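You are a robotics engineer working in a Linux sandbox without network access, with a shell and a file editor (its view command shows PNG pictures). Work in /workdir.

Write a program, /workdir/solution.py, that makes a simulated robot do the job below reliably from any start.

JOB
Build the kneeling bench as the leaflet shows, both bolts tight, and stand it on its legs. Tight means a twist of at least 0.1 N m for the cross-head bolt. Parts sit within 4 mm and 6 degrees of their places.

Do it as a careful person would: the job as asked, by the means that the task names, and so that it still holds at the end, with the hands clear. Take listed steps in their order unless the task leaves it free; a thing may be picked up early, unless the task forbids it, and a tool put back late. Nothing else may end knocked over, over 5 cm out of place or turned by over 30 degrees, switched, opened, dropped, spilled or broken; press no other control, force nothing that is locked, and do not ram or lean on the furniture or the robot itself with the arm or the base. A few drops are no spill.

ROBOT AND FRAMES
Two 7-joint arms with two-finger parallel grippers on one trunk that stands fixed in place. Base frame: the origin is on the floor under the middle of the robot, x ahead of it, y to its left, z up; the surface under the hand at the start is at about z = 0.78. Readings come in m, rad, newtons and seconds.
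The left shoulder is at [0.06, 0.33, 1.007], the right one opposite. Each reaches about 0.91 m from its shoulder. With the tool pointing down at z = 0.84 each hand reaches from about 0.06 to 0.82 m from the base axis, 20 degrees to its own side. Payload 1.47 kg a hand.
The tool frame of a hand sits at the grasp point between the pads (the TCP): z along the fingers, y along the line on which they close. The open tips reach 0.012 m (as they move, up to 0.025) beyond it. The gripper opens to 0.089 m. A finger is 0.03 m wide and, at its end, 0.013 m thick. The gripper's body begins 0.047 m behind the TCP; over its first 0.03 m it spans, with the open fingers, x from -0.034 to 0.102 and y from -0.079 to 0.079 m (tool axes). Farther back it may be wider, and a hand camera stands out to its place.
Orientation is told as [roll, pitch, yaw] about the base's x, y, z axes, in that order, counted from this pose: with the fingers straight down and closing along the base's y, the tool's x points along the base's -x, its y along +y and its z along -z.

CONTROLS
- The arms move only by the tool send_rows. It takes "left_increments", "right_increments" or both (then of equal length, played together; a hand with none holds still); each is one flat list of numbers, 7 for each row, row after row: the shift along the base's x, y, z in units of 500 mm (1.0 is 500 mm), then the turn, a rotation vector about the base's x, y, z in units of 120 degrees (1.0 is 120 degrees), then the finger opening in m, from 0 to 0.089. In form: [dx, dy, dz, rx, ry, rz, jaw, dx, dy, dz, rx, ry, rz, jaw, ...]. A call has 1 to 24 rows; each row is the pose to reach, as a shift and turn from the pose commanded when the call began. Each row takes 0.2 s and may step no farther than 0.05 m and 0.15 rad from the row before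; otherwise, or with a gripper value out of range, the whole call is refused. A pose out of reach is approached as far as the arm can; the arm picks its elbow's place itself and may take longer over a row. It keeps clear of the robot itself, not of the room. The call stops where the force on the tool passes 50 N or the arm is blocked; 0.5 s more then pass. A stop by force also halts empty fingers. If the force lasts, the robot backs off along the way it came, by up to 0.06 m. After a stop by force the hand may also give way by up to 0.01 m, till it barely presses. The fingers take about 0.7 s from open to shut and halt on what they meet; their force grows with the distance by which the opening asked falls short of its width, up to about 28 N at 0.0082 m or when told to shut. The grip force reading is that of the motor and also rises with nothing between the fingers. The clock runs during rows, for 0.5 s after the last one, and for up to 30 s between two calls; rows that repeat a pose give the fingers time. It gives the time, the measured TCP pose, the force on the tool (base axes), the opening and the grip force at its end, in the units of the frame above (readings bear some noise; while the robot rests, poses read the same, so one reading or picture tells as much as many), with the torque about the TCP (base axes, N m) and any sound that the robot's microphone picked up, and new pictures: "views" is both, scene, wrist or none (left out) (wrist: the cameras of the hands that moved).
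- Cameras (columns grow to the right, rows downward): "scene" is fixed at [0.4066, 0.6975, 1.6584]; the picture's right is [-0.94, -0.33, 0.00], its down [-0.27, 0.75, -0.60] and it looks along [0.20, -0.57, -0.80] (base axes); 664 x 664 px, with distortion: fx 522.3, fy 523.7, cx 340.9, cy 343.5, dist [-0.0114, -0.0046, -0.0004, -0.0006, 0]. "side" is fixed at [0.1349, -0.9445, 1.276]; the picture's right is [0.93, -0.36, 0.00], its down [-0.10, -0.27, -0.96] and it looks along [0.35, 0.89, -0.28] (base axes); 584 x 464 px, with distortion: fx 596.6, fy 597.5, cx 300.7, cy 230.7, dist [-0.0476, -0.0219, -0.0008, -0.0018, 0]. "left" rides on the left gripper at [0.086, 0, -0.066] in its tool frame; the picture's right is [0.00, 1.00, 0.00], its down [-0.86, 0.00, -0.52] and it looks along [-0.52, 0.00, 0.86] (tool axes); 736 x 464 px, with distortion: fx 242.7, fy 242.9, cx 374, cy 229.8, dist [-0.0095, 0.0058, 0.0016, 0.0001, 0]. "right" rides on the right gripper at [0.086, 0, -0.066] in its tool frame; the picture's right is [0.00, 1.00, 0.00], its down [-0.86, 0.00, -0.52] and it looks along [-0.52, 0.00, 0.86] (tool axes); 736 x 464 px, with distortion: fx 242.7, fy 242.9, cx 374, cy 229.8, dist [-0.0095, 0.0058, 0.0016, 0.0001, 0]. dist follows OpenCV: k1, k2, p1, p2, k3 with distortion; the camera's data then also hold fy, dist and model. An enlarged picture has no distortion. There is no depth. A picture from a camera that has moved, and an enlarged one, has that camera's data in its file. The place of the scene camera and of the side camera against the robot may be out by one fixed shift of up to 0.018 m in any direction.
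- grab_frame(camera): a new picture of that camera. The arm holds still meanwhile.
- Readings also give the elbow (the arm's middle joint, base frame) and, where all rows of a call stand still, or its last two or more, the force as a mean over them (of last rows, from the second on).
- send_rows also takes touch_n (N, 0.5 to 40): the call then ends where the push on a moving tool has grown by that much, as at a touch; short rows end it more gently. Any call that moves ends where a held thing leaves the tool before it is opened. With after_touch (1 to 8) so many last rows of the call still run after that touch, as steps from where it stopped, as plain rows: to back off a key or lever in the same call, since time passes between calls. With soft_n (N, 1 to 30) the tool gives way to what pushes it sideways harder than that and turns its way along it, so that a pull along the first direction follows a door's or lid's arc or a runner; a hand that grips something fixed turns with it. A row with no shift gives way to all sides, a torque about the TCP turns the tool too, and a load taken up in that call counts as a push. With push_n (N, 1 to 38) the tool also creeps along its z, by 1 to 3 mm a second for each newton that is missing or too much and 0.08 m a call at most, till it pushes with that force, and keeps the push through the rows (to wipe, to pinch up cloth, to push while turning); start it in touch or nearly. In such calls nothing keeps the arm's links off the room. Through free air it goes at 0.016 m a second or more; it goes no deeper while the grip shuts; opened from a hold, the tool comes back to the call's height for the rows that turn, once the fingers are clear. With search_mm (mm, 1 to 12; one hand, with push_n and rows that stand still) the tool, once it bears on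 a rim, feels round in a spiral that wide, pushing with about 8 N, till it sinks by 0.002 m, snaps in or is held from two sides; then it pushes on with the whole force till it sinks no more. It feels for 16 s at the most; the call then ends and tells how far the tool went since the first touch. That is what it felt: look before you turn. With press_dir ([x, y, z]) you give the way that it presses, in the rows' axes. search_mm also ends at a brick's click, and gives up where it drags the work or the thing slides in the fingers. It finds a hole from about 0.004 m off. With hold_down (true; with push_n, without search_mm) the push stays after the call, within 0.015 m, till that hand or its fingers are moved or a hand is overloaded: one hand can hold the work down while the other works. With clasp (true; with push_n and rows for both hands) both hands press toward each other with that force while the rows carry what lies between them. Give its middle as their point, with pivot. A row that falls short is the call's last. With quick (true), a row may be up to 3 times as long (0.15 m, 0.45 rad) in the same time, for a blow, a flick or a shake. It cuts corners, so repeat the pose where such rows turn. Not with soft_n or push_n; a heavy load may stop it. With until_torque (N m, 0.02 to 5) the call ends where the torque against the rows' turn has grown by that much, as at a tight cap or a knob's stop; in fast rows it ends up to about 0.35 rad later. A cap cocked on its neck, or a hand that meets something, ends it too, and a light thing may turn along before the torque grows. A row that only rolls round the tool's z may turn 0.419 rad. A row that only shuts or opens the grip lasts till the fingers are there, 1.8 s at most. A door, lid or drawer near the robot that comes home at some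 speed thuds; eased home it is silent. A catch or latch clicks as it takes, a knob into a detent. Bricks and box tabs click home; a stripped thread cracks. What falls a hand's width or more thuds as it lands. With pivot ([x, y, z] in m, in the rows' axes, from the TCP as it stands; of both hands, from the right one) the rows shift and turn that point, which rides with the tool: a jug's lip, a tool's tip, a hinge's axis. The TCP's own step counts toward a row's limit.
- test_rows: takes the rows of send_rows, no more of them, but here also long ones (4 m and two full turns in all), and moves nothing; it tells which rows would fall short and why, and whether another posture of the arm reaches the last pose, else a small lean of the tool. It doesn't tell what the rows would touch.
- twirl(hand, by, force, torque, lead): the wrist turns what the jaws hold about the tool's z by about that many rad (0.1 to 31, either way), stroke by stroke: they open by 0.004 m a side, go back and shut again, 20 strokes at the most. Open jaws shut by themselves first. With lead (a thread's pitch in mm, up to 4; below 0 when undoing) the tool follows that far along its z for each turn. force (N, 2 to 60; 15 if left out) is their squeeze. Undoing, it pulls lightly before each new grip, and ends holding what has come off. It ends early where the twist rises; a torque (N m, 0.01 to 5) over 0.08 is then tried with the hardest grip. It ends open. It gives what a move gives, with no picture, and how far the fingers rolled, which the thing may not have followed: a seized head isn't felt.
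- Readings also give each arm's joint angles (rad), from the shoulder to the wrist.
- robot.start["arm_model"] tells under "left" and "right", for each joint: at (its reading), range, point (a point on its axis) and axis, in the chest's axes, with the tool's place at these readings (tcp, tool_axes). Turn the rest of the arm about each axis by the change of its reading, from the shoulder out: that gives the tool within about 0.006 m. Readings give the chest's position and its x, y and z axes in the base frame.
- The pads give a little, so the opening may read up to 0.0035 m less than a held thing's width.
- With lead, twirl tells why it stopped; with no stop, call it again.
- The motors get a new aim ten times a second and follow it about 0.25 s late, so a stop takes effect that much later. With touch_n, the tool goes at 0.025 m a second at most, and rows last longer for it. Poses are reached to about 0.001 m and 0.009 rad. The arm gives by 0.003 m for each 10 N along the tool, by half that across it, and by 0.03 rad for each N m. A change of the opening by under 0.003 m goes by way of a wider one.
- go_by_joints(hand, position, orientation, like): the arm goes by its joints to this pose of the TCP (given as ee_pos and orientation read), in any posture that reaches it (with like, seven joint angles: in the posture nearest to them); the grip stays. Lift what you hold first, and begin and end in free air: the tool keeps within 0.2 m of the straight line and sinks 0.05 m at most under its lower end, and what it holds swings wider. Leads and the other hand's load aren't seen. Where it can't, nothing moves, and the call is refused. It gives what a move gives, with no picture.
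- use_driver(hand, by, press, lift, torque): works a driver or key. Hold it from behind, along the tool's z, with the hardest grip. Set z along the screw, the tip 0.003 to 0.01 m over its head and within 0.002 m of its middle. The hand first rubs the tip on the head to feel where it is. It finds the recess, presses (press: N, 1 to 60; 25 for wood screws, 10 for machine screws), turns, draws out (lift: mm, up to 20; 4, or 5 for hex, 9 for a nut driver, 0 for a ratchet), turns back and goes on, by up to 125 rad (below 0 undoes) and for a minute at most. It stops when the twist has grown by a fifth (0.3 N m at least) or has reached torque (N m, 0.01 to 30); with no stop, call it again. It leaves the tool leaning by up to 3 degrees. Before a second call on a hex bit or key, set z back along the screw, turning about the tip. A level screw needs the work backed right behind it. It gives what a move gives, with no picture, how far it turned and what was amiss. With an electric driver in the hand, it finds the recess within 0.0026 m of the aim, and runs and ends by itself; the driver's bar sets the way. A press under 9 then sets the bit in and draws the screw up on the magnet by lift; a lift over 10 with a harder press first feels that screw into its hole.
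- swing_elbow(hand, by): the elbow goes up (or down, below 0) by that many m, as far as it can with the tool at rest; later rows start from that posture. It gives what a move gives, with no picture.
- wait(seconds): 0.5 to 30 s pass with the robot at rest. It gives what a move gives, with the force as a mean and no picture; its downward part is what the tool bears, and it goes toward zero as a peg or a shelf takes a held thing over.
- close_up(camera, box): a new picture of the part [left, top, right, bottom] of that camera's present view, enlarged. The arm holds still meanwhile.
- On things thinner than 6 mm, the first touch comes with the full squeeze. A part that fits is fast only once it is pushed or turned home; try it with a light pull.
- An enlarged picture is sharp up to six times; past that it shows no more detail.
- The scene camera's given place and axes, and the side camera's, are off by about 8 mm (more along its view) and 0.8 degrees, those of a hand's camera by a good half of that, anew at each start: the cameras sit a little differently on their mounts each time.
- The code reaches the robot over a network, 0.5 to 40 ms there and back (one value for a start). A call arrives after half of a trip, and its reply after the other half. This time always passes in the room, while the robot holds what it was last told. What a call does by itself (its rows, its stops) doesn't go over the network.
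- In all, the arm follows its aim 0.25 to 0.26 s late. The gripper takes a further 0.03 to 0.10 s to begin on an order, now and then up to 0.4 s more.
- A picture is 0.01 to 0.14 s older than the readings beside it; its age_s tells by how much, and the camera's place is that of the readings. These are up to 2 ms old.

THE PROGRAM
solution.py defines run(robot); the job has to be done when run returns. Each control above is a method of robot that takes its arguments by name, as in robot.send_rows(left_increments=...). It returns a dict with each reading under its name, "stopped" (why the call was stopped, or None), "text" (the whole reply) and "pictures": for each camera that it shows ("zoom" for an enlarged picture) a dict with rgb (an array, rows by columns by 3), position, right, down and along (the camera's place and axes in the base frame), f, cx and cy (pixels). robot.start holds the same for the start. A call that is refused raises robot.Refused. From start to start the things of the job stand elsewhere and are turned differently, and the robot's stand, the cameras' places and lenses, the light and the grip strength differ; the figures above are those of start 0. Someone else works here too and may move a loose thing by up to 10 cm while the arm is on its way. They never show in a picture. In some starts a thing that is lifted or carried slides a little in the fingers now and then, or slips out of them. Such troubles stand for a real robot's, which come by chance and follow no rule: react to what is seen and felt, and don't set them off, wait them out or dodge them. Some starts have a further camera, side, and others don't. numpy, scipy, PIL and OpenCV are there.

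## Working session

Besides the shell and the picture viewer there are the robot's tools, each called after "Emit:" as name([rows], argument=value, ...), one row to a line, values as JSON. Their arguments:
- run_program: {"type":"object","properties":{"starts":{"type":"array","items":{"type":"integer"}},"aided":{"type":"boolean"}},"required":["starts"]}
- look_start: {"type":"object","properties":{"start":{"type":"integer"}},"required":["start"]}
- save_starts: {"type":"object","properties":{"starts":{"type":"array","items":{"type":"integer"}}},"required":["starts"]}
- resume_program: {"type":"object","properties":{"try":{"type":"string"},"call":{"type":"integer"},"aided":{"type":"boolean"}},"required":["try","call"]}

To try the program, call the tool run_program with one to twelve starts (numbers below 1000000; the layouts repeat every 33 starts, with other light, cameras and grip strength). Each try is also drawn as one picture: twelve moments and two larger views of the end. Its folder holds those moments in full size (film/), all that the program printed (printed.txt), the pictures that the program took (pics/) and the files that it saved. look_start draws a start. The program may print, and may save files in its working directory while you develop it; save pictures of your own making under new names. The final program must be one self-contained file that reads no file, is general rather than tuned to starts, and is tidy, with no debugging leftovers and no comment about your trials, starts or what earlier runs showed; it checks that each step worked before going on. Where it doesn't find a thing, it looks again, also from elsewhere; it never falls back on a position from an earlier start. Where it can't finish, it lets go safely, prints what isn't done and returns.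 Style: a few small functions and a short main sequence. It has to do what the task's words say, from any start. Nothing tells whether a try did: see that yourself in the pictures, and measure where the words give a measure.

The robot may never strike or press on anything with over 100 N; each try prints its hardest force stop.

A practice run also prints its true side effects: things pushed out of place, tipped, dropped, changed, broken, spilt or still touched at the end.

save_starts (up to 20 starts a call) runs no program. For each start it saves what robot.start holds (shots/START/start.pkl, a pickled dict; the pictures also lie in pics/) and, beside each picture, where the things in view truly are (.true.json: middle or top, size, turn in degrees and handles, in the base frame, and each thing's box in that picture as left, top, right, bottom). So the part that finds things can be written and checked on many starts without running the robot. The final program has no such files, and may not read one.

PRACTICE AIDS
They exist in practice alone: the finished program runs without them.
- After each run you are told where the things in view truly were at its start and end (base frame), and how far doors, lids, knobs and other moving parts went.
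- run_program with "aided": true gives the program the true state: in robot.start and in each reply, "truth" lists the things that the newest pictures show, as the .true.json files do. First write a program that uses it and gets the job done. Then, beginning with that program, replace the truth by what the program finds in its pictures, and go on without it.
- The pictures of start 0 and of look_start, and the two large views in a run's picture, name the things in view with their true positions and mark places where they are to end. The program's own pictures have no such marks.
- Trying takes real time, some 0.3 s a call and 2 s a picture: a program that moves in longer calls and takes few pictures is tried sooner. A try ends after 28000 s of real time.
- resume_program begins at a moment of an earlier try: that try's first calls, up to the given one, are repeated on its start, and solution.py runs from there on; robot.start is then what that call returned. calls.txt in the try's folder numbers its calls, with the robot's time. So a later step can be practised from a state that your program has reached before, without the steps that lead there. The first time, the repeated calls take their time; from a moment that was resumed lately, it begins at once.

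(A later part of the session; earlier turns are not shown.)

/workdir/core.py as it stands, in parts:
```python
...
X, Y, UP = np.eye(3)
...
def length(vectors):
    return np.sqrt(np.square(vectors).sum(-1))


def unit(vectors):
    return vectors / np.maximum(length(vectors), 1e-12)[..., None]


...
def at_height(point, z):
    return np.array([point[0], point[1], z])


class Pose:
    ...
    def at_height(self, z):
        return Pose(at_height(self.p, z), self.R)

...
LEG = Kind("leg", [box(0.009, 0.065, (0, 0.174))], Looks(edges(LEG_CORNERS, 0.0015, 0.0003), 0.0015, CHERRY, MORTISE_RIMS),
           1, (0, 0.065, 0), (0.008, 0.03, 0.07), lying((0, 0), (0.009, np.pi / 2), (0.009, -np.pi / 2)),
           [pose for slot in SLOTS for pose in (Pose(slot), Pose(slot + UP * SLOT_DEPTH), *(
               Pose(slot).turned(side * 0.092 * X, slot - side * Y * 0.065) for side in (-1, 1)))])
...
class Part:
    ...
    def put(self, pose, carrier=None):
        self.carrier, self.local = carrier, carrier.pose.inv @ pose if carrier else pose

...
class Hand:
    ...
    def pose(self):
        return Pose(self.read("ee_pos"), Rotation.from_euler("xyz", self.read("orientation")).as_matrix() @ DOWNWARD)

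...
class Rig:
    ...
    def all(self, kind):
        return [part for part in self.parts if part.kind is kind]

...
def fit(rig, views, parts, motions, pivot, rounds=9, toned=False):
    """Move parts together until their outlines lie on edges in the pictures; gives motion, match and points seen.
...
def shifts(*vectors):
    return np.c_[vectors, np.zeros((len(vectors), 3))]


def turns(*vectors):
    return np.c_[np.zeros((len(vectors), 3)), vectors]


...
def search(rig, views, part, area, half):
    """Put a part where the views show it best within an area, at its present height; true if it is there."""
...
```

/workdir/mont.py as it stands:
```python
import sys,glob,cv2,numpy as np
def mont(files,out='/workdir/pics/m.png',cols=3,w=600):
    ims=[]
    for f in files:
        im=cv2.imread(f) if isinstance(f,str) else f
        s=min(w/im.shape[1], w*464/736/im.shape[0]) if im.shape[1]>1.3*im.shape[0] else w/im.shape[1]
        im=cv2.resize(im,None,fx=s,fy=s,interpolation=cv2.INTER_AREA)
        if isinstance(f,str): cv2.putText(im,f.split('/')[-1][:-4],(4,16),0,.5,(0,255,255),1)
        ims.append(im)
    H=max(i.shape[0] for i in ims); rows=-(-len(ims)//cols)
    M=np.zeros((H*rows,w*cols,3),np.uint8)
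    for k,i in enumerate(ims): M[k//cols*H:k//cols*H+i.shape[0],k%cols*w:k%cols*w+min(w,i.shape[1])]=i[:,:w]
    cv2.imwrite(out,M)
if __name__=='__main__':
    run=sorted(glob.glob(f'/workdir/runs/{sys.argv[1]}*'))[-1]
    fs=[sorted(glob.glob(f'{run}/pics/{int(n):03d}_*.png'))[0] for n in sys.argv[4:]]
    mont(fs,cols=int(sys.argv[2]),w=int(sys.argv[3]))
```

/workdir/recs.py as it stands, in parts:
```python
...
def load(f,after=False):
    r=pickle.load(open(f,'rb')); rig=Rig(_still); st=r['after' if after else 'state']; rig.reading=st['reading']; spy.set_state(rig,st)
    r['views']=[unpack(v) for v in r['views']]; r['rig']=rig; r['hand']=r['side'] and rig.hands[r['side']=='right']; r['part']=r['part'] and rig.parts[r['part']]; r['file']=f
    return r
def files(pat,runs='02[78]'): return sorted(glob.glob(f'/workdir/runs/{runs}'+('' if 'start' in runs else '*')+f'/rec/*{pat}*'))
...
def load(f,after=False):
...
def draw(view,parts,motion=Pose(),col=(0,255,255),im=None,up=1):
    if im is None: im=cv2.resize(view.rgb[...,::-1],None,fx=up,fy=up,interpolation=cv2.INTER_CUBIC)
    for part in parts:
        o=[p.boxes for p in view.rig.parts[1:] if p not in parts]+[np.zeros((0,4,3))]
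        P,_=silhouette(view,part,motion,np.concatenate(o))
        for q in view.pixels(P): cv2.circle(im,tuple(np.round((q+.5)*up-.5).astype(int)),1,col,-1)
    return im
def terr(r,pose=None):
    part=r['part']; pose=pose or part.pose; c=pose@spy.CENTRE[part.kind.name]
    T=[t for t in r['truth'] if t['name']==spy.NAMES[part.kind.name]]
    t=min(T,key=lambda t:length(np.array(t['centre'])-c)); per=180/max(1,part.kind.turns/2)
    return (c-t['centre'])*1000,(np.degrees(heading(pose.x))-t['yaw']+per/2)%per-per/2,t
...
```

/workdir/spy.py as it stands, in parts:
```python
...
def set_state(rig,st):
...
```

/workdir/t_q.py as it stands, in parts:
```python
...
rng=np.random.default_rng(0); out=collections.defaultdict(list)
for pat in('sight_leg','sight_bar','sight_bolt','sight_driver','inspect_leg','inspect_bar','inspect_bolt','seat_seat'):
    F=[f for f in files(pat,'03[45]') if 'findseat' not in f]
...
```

```bash
cd /workdir && cat > t_str.py <<'EOF'
import sys,re,glob
for pat in sys.argv[1:]:
  for f in sorted(glob.glob(f'/workdir/runs/{pat}*/log.txt')):
    print('==',f.split('/')[-2]); out=''
    for l in open(f):
        m=re.search(r'STROKE (\S+) (\w+) miss \[(.*?)\] over bar (\S+) .*tip \[(.*?)\].*F \[(.*?)\] M \[(.*?)\]',l)
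        if m:
            a,r,miss,h,tip,F,M=m.groups(); miss=[float(x) for x in miss.split()]; mz=float(M.split()[2]); d=(miss[0]**2+miss[1]**2)**.5
            out+={'0.8':' (','2.34':' ','0.07':' +','-0.04':' -'}[a]+f"{h}/{d:.1f}"+(f"/m{mz:.2f}" if abs(mz)>.045 else '')+('!' if r=='True' else '')+(')' if a=='2.34' else '')
        elif 'SCREW from' in l: out=re.search(r'err \[.*?\]',l).group(0)
        elif 'SCREW' in l: print(out,'=>',l.split()[3])
EOF
python t_str.py 050_start169 050_start182 048_start1[034]
```

```text
== 050_start169
err [-1.1  0.8  0. ] (6.3/1.9 6.0/2.6) (5.9/1.1/m0.05 5.4/0.9) (5.4/0.4 5.0/0.4) (4.5/0.5 4.2/0.7) (4.1/0.3 3.5/0.6) (3.9/0.4 3.6/0.5) (6.3/1.2/m0.05 6.1/2.1) (3.4/0.4 3.2/0.5) (2.7/3.1 0.8/1.4) (3.3/1.1 -0.1/0.2) (3.0/0.9 2.5/1.8) (1.7/3.2 -1.4/3.8) (2.0/0.3 1.7/2.3) (1.7/2.3 1.2/4.4) (-2.5/2.5 -2.6/4.5) (-2.5/2.1 -2.6/2.1) => False
err [-1.8 -0.  -0.5] (-1.8/5.5 => False
err [-3.2 -1.6 -0.5] (0.7/2.5/m0.05! +0.6/0.6 +0.2/1.0 +0.3/2.0/m0.17 +0.2/1.9/m0.21 --0.2/2.3 => True
err [-1.3 -0.7  0. ] (6.6/0.3 6.2/1.7) (5.9/1.5 5.4/0.8) (5.1/1.2 4.9/0.2) (4.5/0.9 4.0/0.7) (8.8/1.1 8.5/1.0) (4.7/0.8 4.4/1.3) (4.3/0.3 3.8/1.4) (3.3/0.3 -2.7/4.2) => False
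err [-1.3 -1.1 -1.2] (3.0/1.0 2.6/1.7) (2.2/0.1 1.9/0.4) (2.0/0.7 1.7/0.5) (1.2/0.4 1.0/0.4) (0.7/0.4 0.6/0.3!) +0.4/0.6/m0.05 +0.4/0.7/m0.10 +0.4/0.2/m0.19 +0.5/0.3/m0.21 -0.5/0.4/m-0.05 => True
err [-2.  -2.7  0.5] (3.9/1.7 3.9/2.3/m0.05) (-0.9/1.9! +-0.4/0.1 +-0.7/0.5/m0.05 +-0.7/0.6/m0.29 --0.7/0.2 => True
== 050_start182
err [-0.2  1.3  0. ] (7.4/0.6 6.0/0.4) (5.9/0.6/m0.05 5.4/0.7) (5.3/0.3 4.9/0.2) (5.4/1.7 5.0/2.2) (4.9/0.2 4.5/0.4) (4.0/0.7 3.5/0.2) (3.6/0.4 3.3/0.3) (3.0/0.4 2.6/0.2) (2.5/0.7 2.1/0.4) (2.1/1.3 1.5/0.7) (1.3/0.1 1.1/0.2) (0.8/0.1 0.5/0.5!) +0.3/0.5 +0.5/0.2/m0.16 +0.4/0.2/m0.23 -0.4/0.1 => True
err [-0.1  0.8  0. ] (6.7/0.1 6.3/0.7) (6.1/0.2 5.8/0.4) (6.4/0.4 6.0/0.9) (5.7/0.7 5.4/0.5) (5.2/0.8 4.9/0.2) (4.8/0.3/m0.05 4.3/0.4) (4.2/1.1 3.7/0.1) (3.8/0.4 3.4/0.3) (2.9/0.4 2.6/0.2) (3.1/0.3 2.5/0.3/m0.05) (2.4/0.1 2.0/0.3) (4.7/1.2 2.4/0.2) (4.4/3.2 4.1/2.2) (-1.0/2.9 -0.9/2.3) (-1.0/2.3 -0.9/2.1) (-1.1/1.8 -1.0/3.3) => False
err [-0.4  0.1 -0.5] (0.8/0.8! +0.7/0.3 +0.7/0.1/m0.11 +0.7/0.4/m0.22 -0.7/0.2/m-0.05 => True
== 048_start106
== 048_start108
err [-1.1 -0.  -5.5] (7.3/0.8 6.4/0.7) (2.4/0.8 1.9/0.1) (1.7/0.3 1.3/0.4) (1.0/0.9 0.7/0.5) (0.8/0.5 0.4/0.1) (0.1/0.7 -0.3/0.9) (-0.6/0.6/m0.06 -0.5/0.7) (-0.8/0.4 -1.1/0.8) (-1.2/0.2 -1.7/0.9) (-1.0/0.8 -2.3/0.2) (-0.9/0.9 -0.9/1.4) (-4.4/2.7 -4.6/1.7/m0.05) (-4.7/1.1/m0.09 -4.9/0.3!) +-4.8/0.1 +-4.8/0.1/m0.09 +-4.7/0.7/m0.28 --4.9/0.4 => True
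err [-0.3 -1.6 -5.5] (6.8/1.0 6.4/1.8) (2.5/0.1 2.0/0.6) (2.0/0.8 1.6/0.3) (1.6/0.1 1.2/0.2) (1.0/0.9 0.7/0.3) (0.4/0.6/m0.05 0.3/0.3) (-0.1/0.2 -0.3/0.5) (-0.2/0.5 -1.0/0.4) (-0.9/0.8 -1.2/0.4) (-1.4/0.5 -1.6/0.6) (-1.9/0.9 -2.0/0.9) (-2.2/0.8 -2.9/0.1) (-1.5/1.4 -2.5/0.4!) +-2.7/0.5 +-2.7/0.3/m0.13 +-2.7/0.4/m0.26 --2.7/0.1 => True
== 048_start13
== 048_start133
err [-0.3  1.  -2.5] (6.5/0.6 5.9/1.1/m-0.06) (5.1/0.2 4.7/0.4) (4.5/0.7/m-0.06 4.0/0.2) (3.7/0.1 3.5/0.4) (3.3/0.3 3.1/0.4) (5.6/1.5 5.4/1.2) (2.4/0.5 1.9/2.3) (1.8/0.8 1.6/0.9) (-4.9/5.0 => False
err [-1.   0.6 -1.5] (2.5/0.8 1.9/1.7) (1.9/0.2/m0.05 1.4/1.0) (1.3/0.9 0.8/0.2) (0.7/0.5 0.6/0.4/m0.05!) +0.4/0.4 +0.4/0.0/m0.16 +0.4/0.2/m0.20 +0.4/0.4/m0.16 +0.4/0.1/m0.23 -0.5/0.2 => True
err [-0.9  0.2 -2.5] (6.8/1.6 6.5/1.4) (4.8/1.4 4.4/0.4) (4.3/0.6 3.9/0.7) (3.9/0.5 3.4/0.4) (3.2/0.1 2.9/0.2) (2.6/0.4 2.4/0.1) (2.4/0.8 2.1/0.1) (1.8/0.4 1.6/0.3) (1.2/0.4 1.0/0.6) (0.7/0.9 0.3/0.4) (0.3/0.4 -0.2/0.5) (-0.4/0.1 -0.5/0.1) (0.2/0.6! +-0.2/0.1/m0.10 +-0.4/0.3/m0.13 +-0.6/0.0/m0.16 +-0.6/0.3/m0.28 --0.6/0.1 => True
== 048_start137
err [0.5 1.1 0. ] (7.4/1.4 5.9/2.4) (5.8/0.5 5.5/0.6) (5.3/0.5 4.7/0.1) (4.5/0.6 4.1/0.4) (4.0/0.4 3.6/0.4) (3.4/0.4 3.2/0.2) (2.7/0.4 2.7/0.4) (2.3/0.4 1.9/0.4) (1.6/0.1 1.6/0.1) (1.3/0.7 0.9/0.1) (0.6/0.5 0.1/0.3) (0.1/0.1 -0.3/0.3!) +-0.2/0.7/m0.12 +-0.4/0.1/m0.17 +-0.4/0.1/m0.21 --0.4/0.1 => True
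err [-0.3 -0.  -5.5] (7.4/0.4 6.9/1.3) (2.9/0.3 2.5/0.6) (2.2/0.9 1.6/0.7) (1.4/0.9 1.0/0.1) (1.0/0.3 0.6/0.1) (0.5/0.4 0.1/0.3) (-0.1/0.9 -0.4/0.4) (-0.6/0.7 -1.0/0.6) (-0.1/0.4 -0.6/0.3) (-0.7/0.5 -1.0/0.1) (-2.0/0.3 -2.3/0.4) (-2.6/0.2 -2.9/0.5) (-3.1/0.5 -3.4/0.7!) +-3.3/0.6/m0.06 +-3.3/0.7/m0.17 +-3.5/0.3/m0.12 +-3.4/0.1/m0.21 --3.4/0.2 => True
== 048_start141
err [-0.2  0.3 -2.5] (7.7/1.0/m0.05 6.3/0.7/m0.06) (4.8/0.9 4.6/0.4) (7.4/1.7 6.7/2.4/m0.06) (4.3/0.0 3.9/0.8) (2.9/2.7 -2.8/5.7) => False
err [-0.  -0.  -2.5] (6.9/0.5 6.3/1.1) (3.2/0.5 2.8/0.3) (1.9/1.2 -2.2/5.0) => False
err [-2.1 -1.4 -2.5] (6.1/1.2 2.9/1.2) (5.2/1.5 5.0/2.6) (2.5/0.9 2.0/1.4) (2.2/0.3 1.6/0.5) (1.4/0.9 1.0/0.7) (-0.9/3.4 -2.0/2.5!) +-1.9/0.1/m0.13 +-1.9/0.1/m0.13 +-2.0/0.2/m0.18 +-2.0/0.3/m0.17 +-2.2/0.1/m0.20 +-2.2/0.1/m0.23 --2.2/0.4 => True
err [-0.3 -0.7 -2.5] (7.9/1.4 6.5/0.2) (5.0/0.3/m0.05 4.5/0.5) (4.4/1.2 4.1/0.4) (3.9/0.6 3.5/0.1) (3.4/0.7 2.9/0.6) (2.9/0.1/m-0.05 2.3/0.4) (2.5/0.1 2.0/0.7) (2.8/0.4 1.3/0.6) (1.2/0.6 0.9/0.3) (0.6/0.4 0.3/0.5) (-0.1/0.6 -0.3/0.4) (-0.5/0.4 -1.0/0.3) (-0.8/0.7! +-0.8/0.6/m0.07 +-0.8/0.2/m0.19 +-0.8/0.2/m0.25 --0.9/0.4 => True
== 048_start143
err [-1.4 -1.1 -5.5] (8.0/3.3 6.7/5.2) => False
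err [-1.3 -1.4 -5.5] (5.6/1.4 5.3/1.0) (5.2/1.6 3.2/1.2) (4.1/1.8 0.8/0.9) (3.8/1.3 3.5/2.5) (-0.6/2.5 -1.0/2.7) (-1.1/1.4 -1.6/0.8) (-1.7/0.4 -2.0/0.3) (-2.1/0.7 -2.5/0.3) (-2.6/0.1 -3.0/0.6) (-2.6/0.5 -2.8/0.1) (-2.7/0.7 -3.3/0.3) (-3.5/0.7/m0.05 -4.7/0.4/m0.08) (-3.8/1.5 -4.6/0.9!) +-4.7/0.4 +-4.7/0.2 +-4.7/0.3/m0.21 --4.7/0.4 => True
err [-0.9 -1.8 -5.5] (8.8/0.4 7.4/1.6) (2.4/0.7 2.1/0.2) (5.0/1.7 4.6/1.9) (2.4/0.5 2.0/0.8) (1.6/0.5 1.6/3.4) (1.7/0.6 1.2/2.9) (1.2/1.5/m0.06 0.7/2.1) (-2.0/2.0 -2.3/1.8) (0.5/1.5 0.1/2.6) (-2.8/2.5 -3.5/2.1) (-3.6/0.9 -3.7/0.6) (-3.3/0.4 -3.6/0.4) (-3.9/0.3/m0.05 -4.3/0.4) (-4.4/0.6 -4.5/0.1!) +-4.4/0.4/m0.05 +-4.4/0.3/m0.22 --4.4/0.1 => True
== 048_start146
err [-0.9 -0.2 -2.5] (6.3/1.2 5.8/2.0) (4.9/0.1 4.3/0.1/m0.06) (4.0/0.6 3.8/0.1) (3.8/0.2 3.4/0.5) (2.7/0.6 2.5/0.1) (2.4/0.5 1.8/0.1) (1.8/0.6 1.5/0.4) (1.1/0.5 0.9/0.2) (0.3/0.4 -0.0/0.6) (1.0/0.9 -0.5/0.7) (-0.7/0.2 -1.2/0.4) (-1.5/0.5 -1.8/0.3) (-2.0/0.8/m0.08 -2.2/0.2!) +-2.0/0.4 +-2.1/0.2 +-2.3/1.1/m0.29 --2.3/0.4 => True
err [-1.3 -1.1 -5.5] (6.2/1.8 6.0/0.1) (2.3/0.8 1.8/0.5) (1.6/0.6 1.1/0.5) (1.0/1.1 0.6/0.4) (0.4/0.3 0.1/0.4) (-0.3/0.6 -0.5/0.6) (-0.6/0.5 -1.3/0.5) (-1.3/0.7 -1.7/0.9) (1.2/1.3 0.8/1.7) (0.2/0.6 -0.2/1.3) (-0.2/2.4 -3.2/0.7) (-0.2/0.9 -0.7/1.3) (-0.9/0.9/m-0.05 -1.6/0.8) (-1.5/2.4 -4.2/1.7) (-1.7/2.3 -1.6/2.1) (-5.4/2.7 -5.4/3.3) => False
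err [0.2 0.  0.5] (1.0/0.5! +0.9/0.8 +0.9/0.3 +0.9/0.3/m0.17 +0.8/0.8/m0.26 -0.5/1.0 => True
```

```bash
cd /workdir && cat > t_sl.py <<'EOF'
from recs import *
import sys
kind=sys.argv[1]; n=0; bad=0
for f in files('held_'+kind,'04[3-8]')+files('held_'+kind,'050'):
    r=load(f); p=r['part']; h=r['hand']
    try: e0,_,t=terr(r)
    except ValueError: continue
    tilt0=np.degrees(np.arccos(min(1,p.pose.z[2])))
    T=h.pose; R=np.array([unit(at_height(T.x,0)),T.y,UP])
    spy.set_state(r['rig'],pickle.load(open(f,'rb'))['after']); p2=r['rig'].parts[pickle.load(open(f,'rb'))['part']]; r['part']=p2
    e1,_,_=terr(r); tilt1=np.degrees(np.arccos(min(1,p2.pose.z[2]))); n+=1
    if length(e0)>float(sys.argv[2]) or length(e1)>float(sys.argv[2]) or abs(tilt0-t['tilt'])>2.2 or abs(tilt1-t['tilt'])>2.2:
        print(f.split('/')[-3][2:],f.split('/')[-1][:3],'true-belief',(-R@e0).round(0),'left',(-R@e1).round(0),f'tilt {tilt0:.0f}>{tilt1:.0f} true',t['tilt'],f'lean {np.arccos(min(1,-T.z[2])):.2f}')
print(n)
EOF
export OMP_NUM_THREADS=1; python t_sl.py leg 2.8; python t_sl.py bolt 1.8
```

```text
7_start106 004 true-belief [ 2.  0. -4.] left [2. 0. 1.] tilt 0>0 true 0 lean 0.45
7_start106 006 true-belief [ 1.  0. -2.] left [1. 0. 3.] tilt 0>0 true 1 lean 0.45
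7_start106 012 true-belief [-1.  0. -7.] left [-1.  0. -1.] tilt 0>0 true 0 lean 0.00
8_start106 010 true-belief [  9.  -0. -17.] left [ 0. -0.  2.] tilt 1>0 true 1 lean 0.01
8_start12 008 true-belief [  1.  -0. -14.] left [ 1. -0.  1.] tilt 0>0 true 0 lean 0.00
8_start71 004 true-belief [  6.   5. -30.] left [2. 5. 1.] tilt 0>0 true 3 lean 0.45
0_start165 004 true-belief [  1.   2. -23.] left [1. 2. 1.] tilt 1>1 true 1 lean 0.44
0_start165 007 true-belief [-1.  0. -9.] left [0. 0. 1.] tilt 0>0 true 0 lean 0.45
0_start169 007 true-belief [3. 0. 1.] left [3. 0. 1.] tilt 0>0 true 1 lean 0.45
0_start169 013 true-belief [ 1. -1.  0.] left [-9. -1.  2.] tilt 0>3 true 1 lean 0.14
0_start169 014 true-belief [-9. -1.  2.] left [-16.  -1.   3.] tilt 0>3 true 4 lean 0.09
0_start173 013 true-belief [ 0.  0. -3.] left [ 0.  0. -0.] tilt 0>0 true 0 lean 0.00
107
5_start3 028 true-belief [ 0.  0. -0.] left [0. 0. 1.] tilt 0>0 true 3 lean 0.00
5_start3 030 true-belief [0. 0. 0.] left [0. 0. 0.] tilt 0>0 true 4 lean 0.00
5_start37 032 true-belief [-1. -0. -2.] left [-1. -0. -2.] tilt 0>0 true 1 lean 0.30
8_start133 032 true-belief [-1. -0. -1.] left [-1. -0. -2.] tilt 0>0 true 1 lean 0.01
8_start133 038 true-belief [-1.  1. -1.] left [-1.  1. -2.] tilt 0>0 true 2 lean 0.15
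8_start137 038 true-belief [ 0.  1. -0.] left [ 0.  1. -0.] tilt 0>0 true 3 lean 0.45
8_start3 037 true-belief [1. 0. 0.] left [1. 0. 3.] tilt 86>86 true 85 lean 0.50
8_start3 039 true-belief [ 2. -1. -1.] left [ 2. -1. -1.] tilt 0>0 true 1 lean 1.00
0_start169 040 true-belief [-1. -1. -0.] left [-1. -1. -1.] tilt 0>0 true 2 lean 0.00
0_start169 042 true-belief [-2. -1. -1.] left [-2. -1. -3.] tilt 0>0 true 1 lean 0.00
0_start173 034 true-belief [1. 1. 0.] left [1. 1. 2.] tilt 0>0 true 0 lean 0.01
83
```

```bash
cd /workdir && export OMP_NUM_THREADS=1; python t_sl.py bar 3
```

```text
6_start108 021 true-belief [-1. -0. -5.] left [-1. -0. -1.] tilt 1>2 true 2 lean 0.18
7_start106 025 true-belief [-1.  0. -6.] left [-1.  0. -1.] tilt 1>2 true 2 lean 0.19
7_start108 021 true-belief [ -0.  -0. -11.] left [-1. -0. -0.] tilt 0>5 true 5 lean 0.01
8_start106 019 true-belief [-0. -0. -5.] left [-0. -0. -1.] tilt 1>2 true 2 lean 0.19
8_start108 018 true-belief [-1. -0. -4.] left [-1. -0.  1.] tilt 0>2 true 2 lean 0.01
8_start108 021 true-belief [-0.  0. -6.] left [-1.  0. -1.] tilt 0>2 true 2 lean 0.19
8_start108 024 true-belief [-5.  0. -6.] left [-0.  0.  1.] tilt 0>2 true 2 lean 0.01
8_start12 019 true-belief [-0. -0. -5.] left [-0. -0. -0.] tilt 0>2 true 2 lean 0.18
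8_start133 016 true-belief [0. 0. 1.] left [1. 0. 6.] tilt 0>4 true 0 lean 0.01
8_start133 018 true-belief [0. 1. 5.] left [0. 1. 5.] tilt 0>0 true 4 lean 0.08
8_start143 021 true-belief [-1.  0. -6.] left [-1.  0.  1.] tilt 0>3 true 3 lean 0.19
0_start165 026 true-belief [ 0. -0. -1.] left [ 0. -0.  5.] tilt 0>4 true 0 lean 0.00
0_start169 031 true-belief [-1.  0. -5.] left [-0.  0. -0.] tilt 0>2 true 2 lean 0.19
0_start182 023 true-belief [-1.  0. -4.] left [-1.  0.  0.] tilt 0>2 true 2 lean 0.18
113
```

```bash
cd /workdir && for f in runs/04[678]*/log.txt runs/050*/log.txt; do awk -v f=$(echo $f | cut -d/ -f2) '/ insert /{ins=1; next} ins&&/touch_n.: 2.5/{s=$0; ins=2; next} ins==2&&/touch_n/{t=t (/touch;/?"T":"-")} /lower_leg/{print f, (s~/touch;/?"END":"---"), t, substr(s,index(s,"F ["),22); ins=0; t=""} /let_go|close_on/{ins=0;t=""}' $f; done | awk '{printf "%s | ",$0} NR%3==0{print ""}'; echo; grep -v elbow runs/050_start165/log.txt | cut -c1-190 | sed -n '/#3 /,/#10 /p'
```

```text
046_start104 END -T F [1.7, -0.7, -2.4] M  | 046_start104 --- -- F [2.7, 0.1, -0.9] M [ | 046_start108 END T F [0.2, 0.1, -2.1] M [ | 
046_start108 END T F [0.0, 0.3, -1.3] M [ | 046_start85 END -- F [-0.4, -0.7, -2.4] M | 046_start85 END -- F [0.9, -1.4, -1.2] M  | 
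047_start106 --- -- F [1.5, 0.0, -0.4] M [ | 047_start106 END -- F [0.2, 0.3, -1.8] M [ | 047_start108 --- -- F [2.3, 0.0, -0.5] M [ | 
047_start108 END -T F [1.9, -0.7, -1.2] M  | 047_start85 END -- F [1.2, -0.7, -1.4] M  | 047_start85 END -- F [1.4, -0.7, -2.0] M  | 
048_start106 --- -- F [0.9, 0.1, -1.6] M [ | 048_start106 END -- F [0.5, -0.4, -1.0] M  | 048_start108 END -- F [0.4, -0.2, -2.2] M  | 
048_start108 END -- F [0.2, -0.4, -2.1] M  | 048_start12 --- -- F [1.6, -0.4, -0.1] M  | 048_start12 END -- F [0.2, 0.3, -1.7] M [ | 
048_start133 END -T F [0.5, -1.2, -0.3] M  | 048_start133 END T F [-0.3, 0.2, -1.7] M  | 048_start137 --- -- F [1.4, 0.7, -1.6] M [ | 
048_start137 END -- F [0.2, 0.1, -2.1] M [ | 048_start141 END -T F [1.0, -0.5, -2.5] M  | 048_start141 END -- F [2.1, 0.4, -1.4] M [ | 
048_start143 --- -- F [1.6, 0.3, -2.7] M [ | 048_start143 END -- F [1.1, 0.4, -0.8] M [ | 048_start146 END -T F [0.2, 0.0, -1.6] M [ | 
048_start146 END -- F [1.3, 0.7, -1.6] M [ | 048_start3 END -- F [0.7, 0.0, -2.1] M [ | 048_start3 END -- F [0.3, 0.4, -1.2] M [ | 
048_start71 END T F [0.4, -0.2, 1.1] M [ | 048_start85 --- -- F [1.4, -2.2, -1.3] M  | 048_start85 END -- F [0.0, -0.5, -1.7] M  | 
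050_start165 END -T F [1.5, 0.1, -0.3] M [ | 050_start165 END T F [0.2, -0.1, -1.5] M  | 050_start169 --- -- F [2.5, -0.4, -1.8] M  | 
050_start169 --- -T F [0.2, -0.8, -1.4] M  | 050_start169 END T F [0.0, 0.4, -1.8] M [ | 050_start173 END -- F [0.8, -0.7, -1.6] M  | 
050_start173 END -- F [0.3, -0.8, -2.0] M  | 050_start182 END -- F [-0.6, 0.8, -2.0] M  | 050_start182 END -T F [2.2, 0.5, -2.2] M [ | 

 88 135.4 #3 sight leg moved 0.6 err [-0.1  0.2  0. ] yaw 107.2/-73.0 tilt 0.0/0 q [0.63] max 0.63 
 91 141.1      l {'touch_n': 6} [0.6582, 0.1535, 0.9555] F [0.7, -1.3, 0.3] M [0.03, -0.01, 0.0] jaw 0.0398
 93 142.9 close_on left leg [0.6575 0.1554 0.9527] lean 0.44 roll 0.7 q7 1.0 jaw 0.0179
 96 144.6 #4 held leg moved 23.9 err [-1.4  1.3 -1.2] yaw 107.6/-73.0 tilt 0.6/1 q [0.4, 0.65] max 0.66 
 99 150.2 #5 stays seat moved 0.0 err [-0.7 -0.3  0. ] yaw 89.1/-91.0 tilt 0.0/0 q [0.57, 0.57] max 0.57 
101 150.2 #6 held leg moved 0.0 err [-0.3  0.5 -1.3] yaw 89.1/-91.0 tilt 0.4/1 q [0.67, 0.67] max 0.68 
102 153.3      l {'touch_n': 2} [0.4362, -0.0595, 0.9797] F [-0.2, -0.6, -2.8] M [0.01, 0.03, -0.01] jaw 0.0179 stopped in row 10 (left hand): touch; the commanded pose now
106 157.6      l {'touch_n': 6} [0.4363, -0.0589, 0.9581] F [-0.8, -0.4, -0.1] M [0.03, -0.04, 0.0] jaw 0.0245
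108 159.2 close_on left leg [ 0.4372 -0.0586  0.9562] lean 0.45 roll 1.0 q7 1.3 jaw 0.0179
111 160.9 #7 held leg moved 9.7 err [-0.4  0.4 -0.9] yaw 89.1/-91.0 tilt 0.2/0 q [0.41, 0.59] max 0.66 
112 163.7      l {'touch_n': 7.0} [0.4318, -0.0587, 0.9765] F [0.7, -0.2, -2.6] M [0.0, 0.04, -0.02] jaw 0.0179
115 166.8      l {'touch_n': 3.5} [0.4309, -0.0599, 0.9651] F [0.1, -0.4, -1.7] M [-0.02, 0.04, -0.04] jaw 0.0179
116 167.5      l {'touch_n': 5} [0.4309, -0.0599, 0.9654] F [0.3, 1.5, -2.3] M [0.08, 0.05, -0.02] jaw 0.0179
116 167.5 insert left [ 0.4309 -0.0599  0.9654] lean 0.53 roll 1.0 q7 1.4 jaw 0.0179
117 169.6      l {'touch_n': 2.5} [0.421, -0.06, 0.9662] F [1.5, 0.1, -0.3] M [0.01, -0.19, -0.01] jaw 0.0179 stopped in row 6 (left hand): touch; the commanded pose now 
118 171.3      l {'touch_n': 3.5} [0.4334, -0.0598, 0.9612] F [-1.3, -0.5, -1.4] M [0.01, 0.2, -0.24] jaw 0.0179
119 172.6      l {'touch_n': 3.5} [0.4336, -0.0603, 0.9565] F [0.4, 0.8, -2.4] M [0.08, 0.01, -0.2] jaw 0.0179 stopped in row 2 (left hand): touch; the commanded pose now 
121 172.6 #8 held leg moved 0.0 err [ 0.  -0.3 -0.1] yaw 89.2/-91.0 tilt 0.4/0 q [0.68, 0.68] max 0.68 
122 174.0 lower_leg left [ 0.4336 -0.0605  0.9567] lean 0.46 roll 1.0 q7 1.3 jaw 0.0244
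124 176.7 let_go left seat [ 0.432  -0.0596  1.03  ] lean 0.46 roll 1.0 q7 1.1 jaw 0.0396
130 179.9 #9 seat seat moved 2.4 err [-0.1 -0.3  0. ] yaw 88.5/-91.0 tilt 0.0/0 q [0.64] max 0.64 
130 179.9 #10 inspect leg moved 4.1 err [-0.2 -0.2  0. ] yaw 88.5/-91.0 tilt 0.0/0 q [0.64, 0.45] max 0.64 fitted
```

```bash
cd /workdir && cat > t_x.py <<'EOF'
from recs import *
from mont import mont
ims=[]
for f in [files('013_held','050_start169')[0],files('010_held','048_start106')[0],files('004_held','048_start71')[0]]:
    r=load(f); a=load(f,True)
    for v,w in zip(r['views'],a['views']):
        im=draw(v,[r['part']],col=(0,255,0)); ims.append(draw(w,[a['part']],col=(255,0,255),im=im))
mont(ims,cols=2,w=700)
EOF
python t_x.py
```

```text
(no output)
```

View /workdir/pics/m.png

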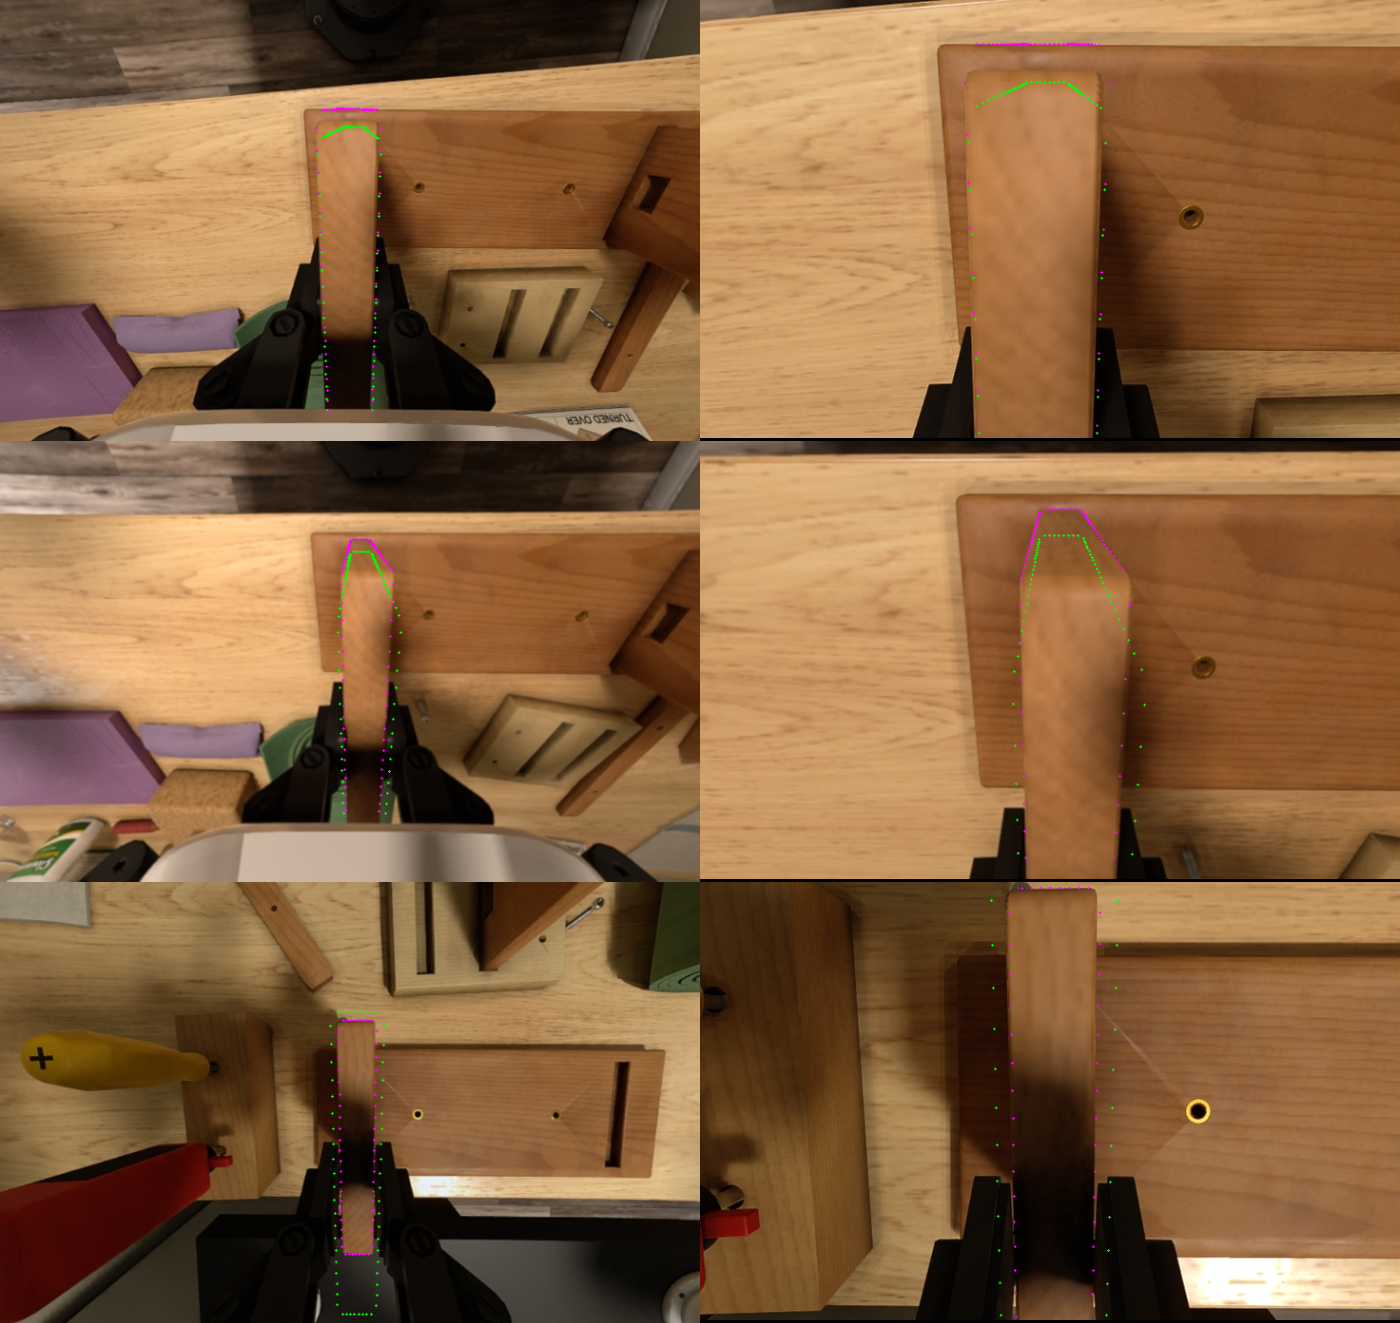

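```bash
cd /workdir && grep -v elbow runs/048_start106/log.txt | cut -c1-170 | sed -n '/#6 /,/#10 /p'; grep -h "inspect leg" runs/04[678]*/log.txt runs/050*/log.txt | grep -o "q \[.*" | awk '{printf "%s ", $5} END{print ""}'; cat > t_x.py <<'EOF'
from recs import *
from mont import mont
import builtins
old=core.fit
for f in files('inspect_leg','050')+files('inspect_leg','048')[:10]:
    r=load(f,True); rig=r['rig']; seat=rig.seat
    for leg in rig.all(LEG):
        if length(leg.pose.p-seat.pose.p)>.17 or leg.pose.p[2]>.795 or abs((seat.pose.inv@leg.pose.p)[1])>.02: continue
        nests=[seat.pose@n for n in LEG.nests if length(seat.pose@n.p-leg.pose.p)<.04]
        play=np.r_[shifts(seat.pose.x*.002,seat.pose.y*.002),turns(UP*.015)]; out=[]; keep=leg.pose; r['part']=leg; t=terr(r)[2]
        for n in nests:
            leg.put(n,leg.carrier); m,q,c=fit(rig,r['views'][:2],[leg],play,leg.middle); out.append(f"{q:.2f}/{c}/{(q-.25)*c**.5:.1f}")
        leg.put(keep,leg.carrier); print(f.split('/')[-3],f.split('/')[-1][:3],'tilt',t['tilt'],*out)
EOF
OMP_NUM_THREADS=1 python t_x.py
```

```text
 47  52.9 #6 inspect leg moved 1.9 err [0.2 0.1 0. ] yaw 89.7/-90.0 tilt 0.0/0 q [0.62, 0.39] max 0.62 fitted
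 47  52.9 #6 inspect seat moved 1.2 err [0.3 0.1 0. ] yaw 89.7/-90.0 tilt 0.0/0 q [0.62, 0.39] max 0.62 
 51  58.5 #7 sight leg moved 1.3 err [ 1.7  0.  -0. ] yaw -100.9/79.0 tilt 0.0/0 q [0.65] max 0.65 
 54  65.1      l {'touch_n': 6} [0.6709, 0.2165, 0.9372] F [0.3, 0.0, 0.5] M [0.0, -0.02, -0.02] jaw 0.0396
 56  66.9 close_on left leg [0.6694 0.218  0.9359] lean 0.01 roll -0.0 q7 0.0 jaw 0.018
 59  68.7 #8 held leg moved 1.3 err [0.4 0.5 0.3] yaw -101.1/79.0 tilt 0.3/0 q [0.63, 0.63] max 0.74 
 63  76.9 #9 stays seat moved 0.0 err [0.3 0.1 0. ] yaw 89.7/-90.0 tilt 0.0/0 q [0.61, 0.61] max 0.61 
 65  76.9 #10 held leg moved 21.1 err [ 0.3  0.3 -2.4] yaw 89.6/-90.0 tilt 0.4/1 q [0.35, 0.36] max 0.61 
0.59 0.64 0.64 0.62 0.62 0.62 0.64 0.65 0.65 0.6 0.66 0.66 0.62 0.62 0.62 0.67 0.67 0.67 0.67 0.64 0.66 0.66 0.62 0.64 0.64 0.61 0.67 0.67 0.55 0.65 0.65 0.62 0.63 0.63 0.6 0.67 0.67 0.6 0.67 0.67 0.66 0.69 0.69 0.57 0.62 0.62 0.62 0.66 0.66 0.28 0.61 0.67 0.67 0.64 0.66 0.66 0.62 0.62 0.59 0.6 0.6 0.56 0.56 0.59 0.62 0.62 0.64 0.61 0.61 
050_start165 010 tilt 0 0.64/106/4.0 0.45/129/2.3 0.26/111/0.1 0.29/111/0.4
050_start165 019 tilt 0 0.66/106/4.2 0.46/129/2.4 0.33/111/0.8 0.31/111/0.6
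050_start165 019 tilt 0 0.60/106/3.6 0.40/129/1.7 0.31/112/0.6 0.34/112/1.0
050_start165 024 tilt 0 0.62/106/3.8 0.45/129/2.3 0.25/111/0.0 0.29/111/0.5
050_start165 024 tilt 0 0.59/106/3.5 0.40/129/1.7 0.30/112/0.6 0.35/112/1.1
050_start169 009 tilt 0 0.59/106/3.5 0.39/129/1.5 0.24/112/-0.1 0.26/112/0.1
050_start169 017 tilt 0 0.60/106/3.6 0.37/129/1.3 0.32/112/0.7 0.33/112/0.8
050_start169 017 tilt 6 0.24/106/-0.1 0.28/129/0.3 0.34/111/0.9 0.27/111/0.2
050_start169 024 tilt 0 0.56/106/3.2 0.37/129/1.4 0.29/111/0.5 0.26/111/0.1
050_start169 024 tilt 0 0.55/106/3.1 0.42/129/1.9 0.30/112/0.5 0.31/112/0.7
050_start173 009 tilt 0 0.59/106/3.5 0.41/129/1.8 0.35/111/1.0 0.32/111/0.8
050_start173 016 tilt 0 0.59/106/3.5 0.37/129/1.4 0.31/112/0.7 0.36/112/1.2
050_start173 016 tilt 0 0.62/106/3.8 0.48/129/2.6 0.28/111/0.3 0.32/111/0.7
050_start182 009 tilt 0 0.64/106/4.0 0.43/129/2.0 0.34/111/1.0 0.30/111/0.5
050_start182 016 tilt 0 0.61/106/3.7 0.40/129/1.7 0.32/111/0.7 0.33/111/0.8
050_start182 016 tilt 0 0.61/106/3.7 0.42/129/1.9 0.28/112/0.3 0.31/112/0.6
048_start106 006 tilt 0 0.62/106/3.8 0.39/129/1.5 0.29/112/0.5 0.36/112/1.2
048_start106 012 tilt 0 0.61/106/3.7 0.43/129/2.0 0.28/112/0.4 0.36/112/1.2
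048_start106 012 tilt 0 0.64/106/4.0 0.46/129/2.4 0.27/111/0.2 0.33/111/0.8
048_start108 006 tilt 0 0.61/106/3.7 0.39/129/1.5 0.32/112/0.8 0.32/112/0.8
048_start108 012 tilt 0 0.65/106/4.1 0.40/129/1.7 0.31/112/0.7 0.33/112/0.8
048_start108 012 tilt 0 0.67/106/4.3 0.45/129/2.2 0.28/111/0.3 0.32/111/0.8
048_start12 006 tilt 0 0.55/106/3.1 0.40/129/1.7 0.32/112/0.7 0.34/112/0.9
048_start12 012 tilt 0 0.57/106/3.3 0.38/129/1.4 0.30/112/0.5 0.35/112/1.1
048_start12 012 tilt 0 0.65/106/4.1 0.44/129/2.1 0.27/111/0.2 0.33/111/0.8
048_start133 008 tilt 0 0.62/106/3.8 0.42/129/2.0 0.22/112/-0.3 0.33/112/0.8
048_start133 014 tilt 0 0.63/106/3.9 0.43/129/2.1 0.27/112/0.2 0.34/112/0.9
048_start133 014 tilt 0 0.63/106/3.9 0.37/129/1.4 0.27/111/0.2 0.30/111/0.6
048_start137 008 tilt 0 0.60/106/3.6 0.40/129/1.7 0.31/112/0.6 0.33/112/0.8
048_start137 014 tilt 0 0.60/106/3.6 0.42/129/1.9 0.33/112/0.9 0.34/112/1.0
048_start137 014 tilt 0 0.67/106/4.3 0.47/129/2.5 0.26/111/0.1 0.34/111/1.0
```

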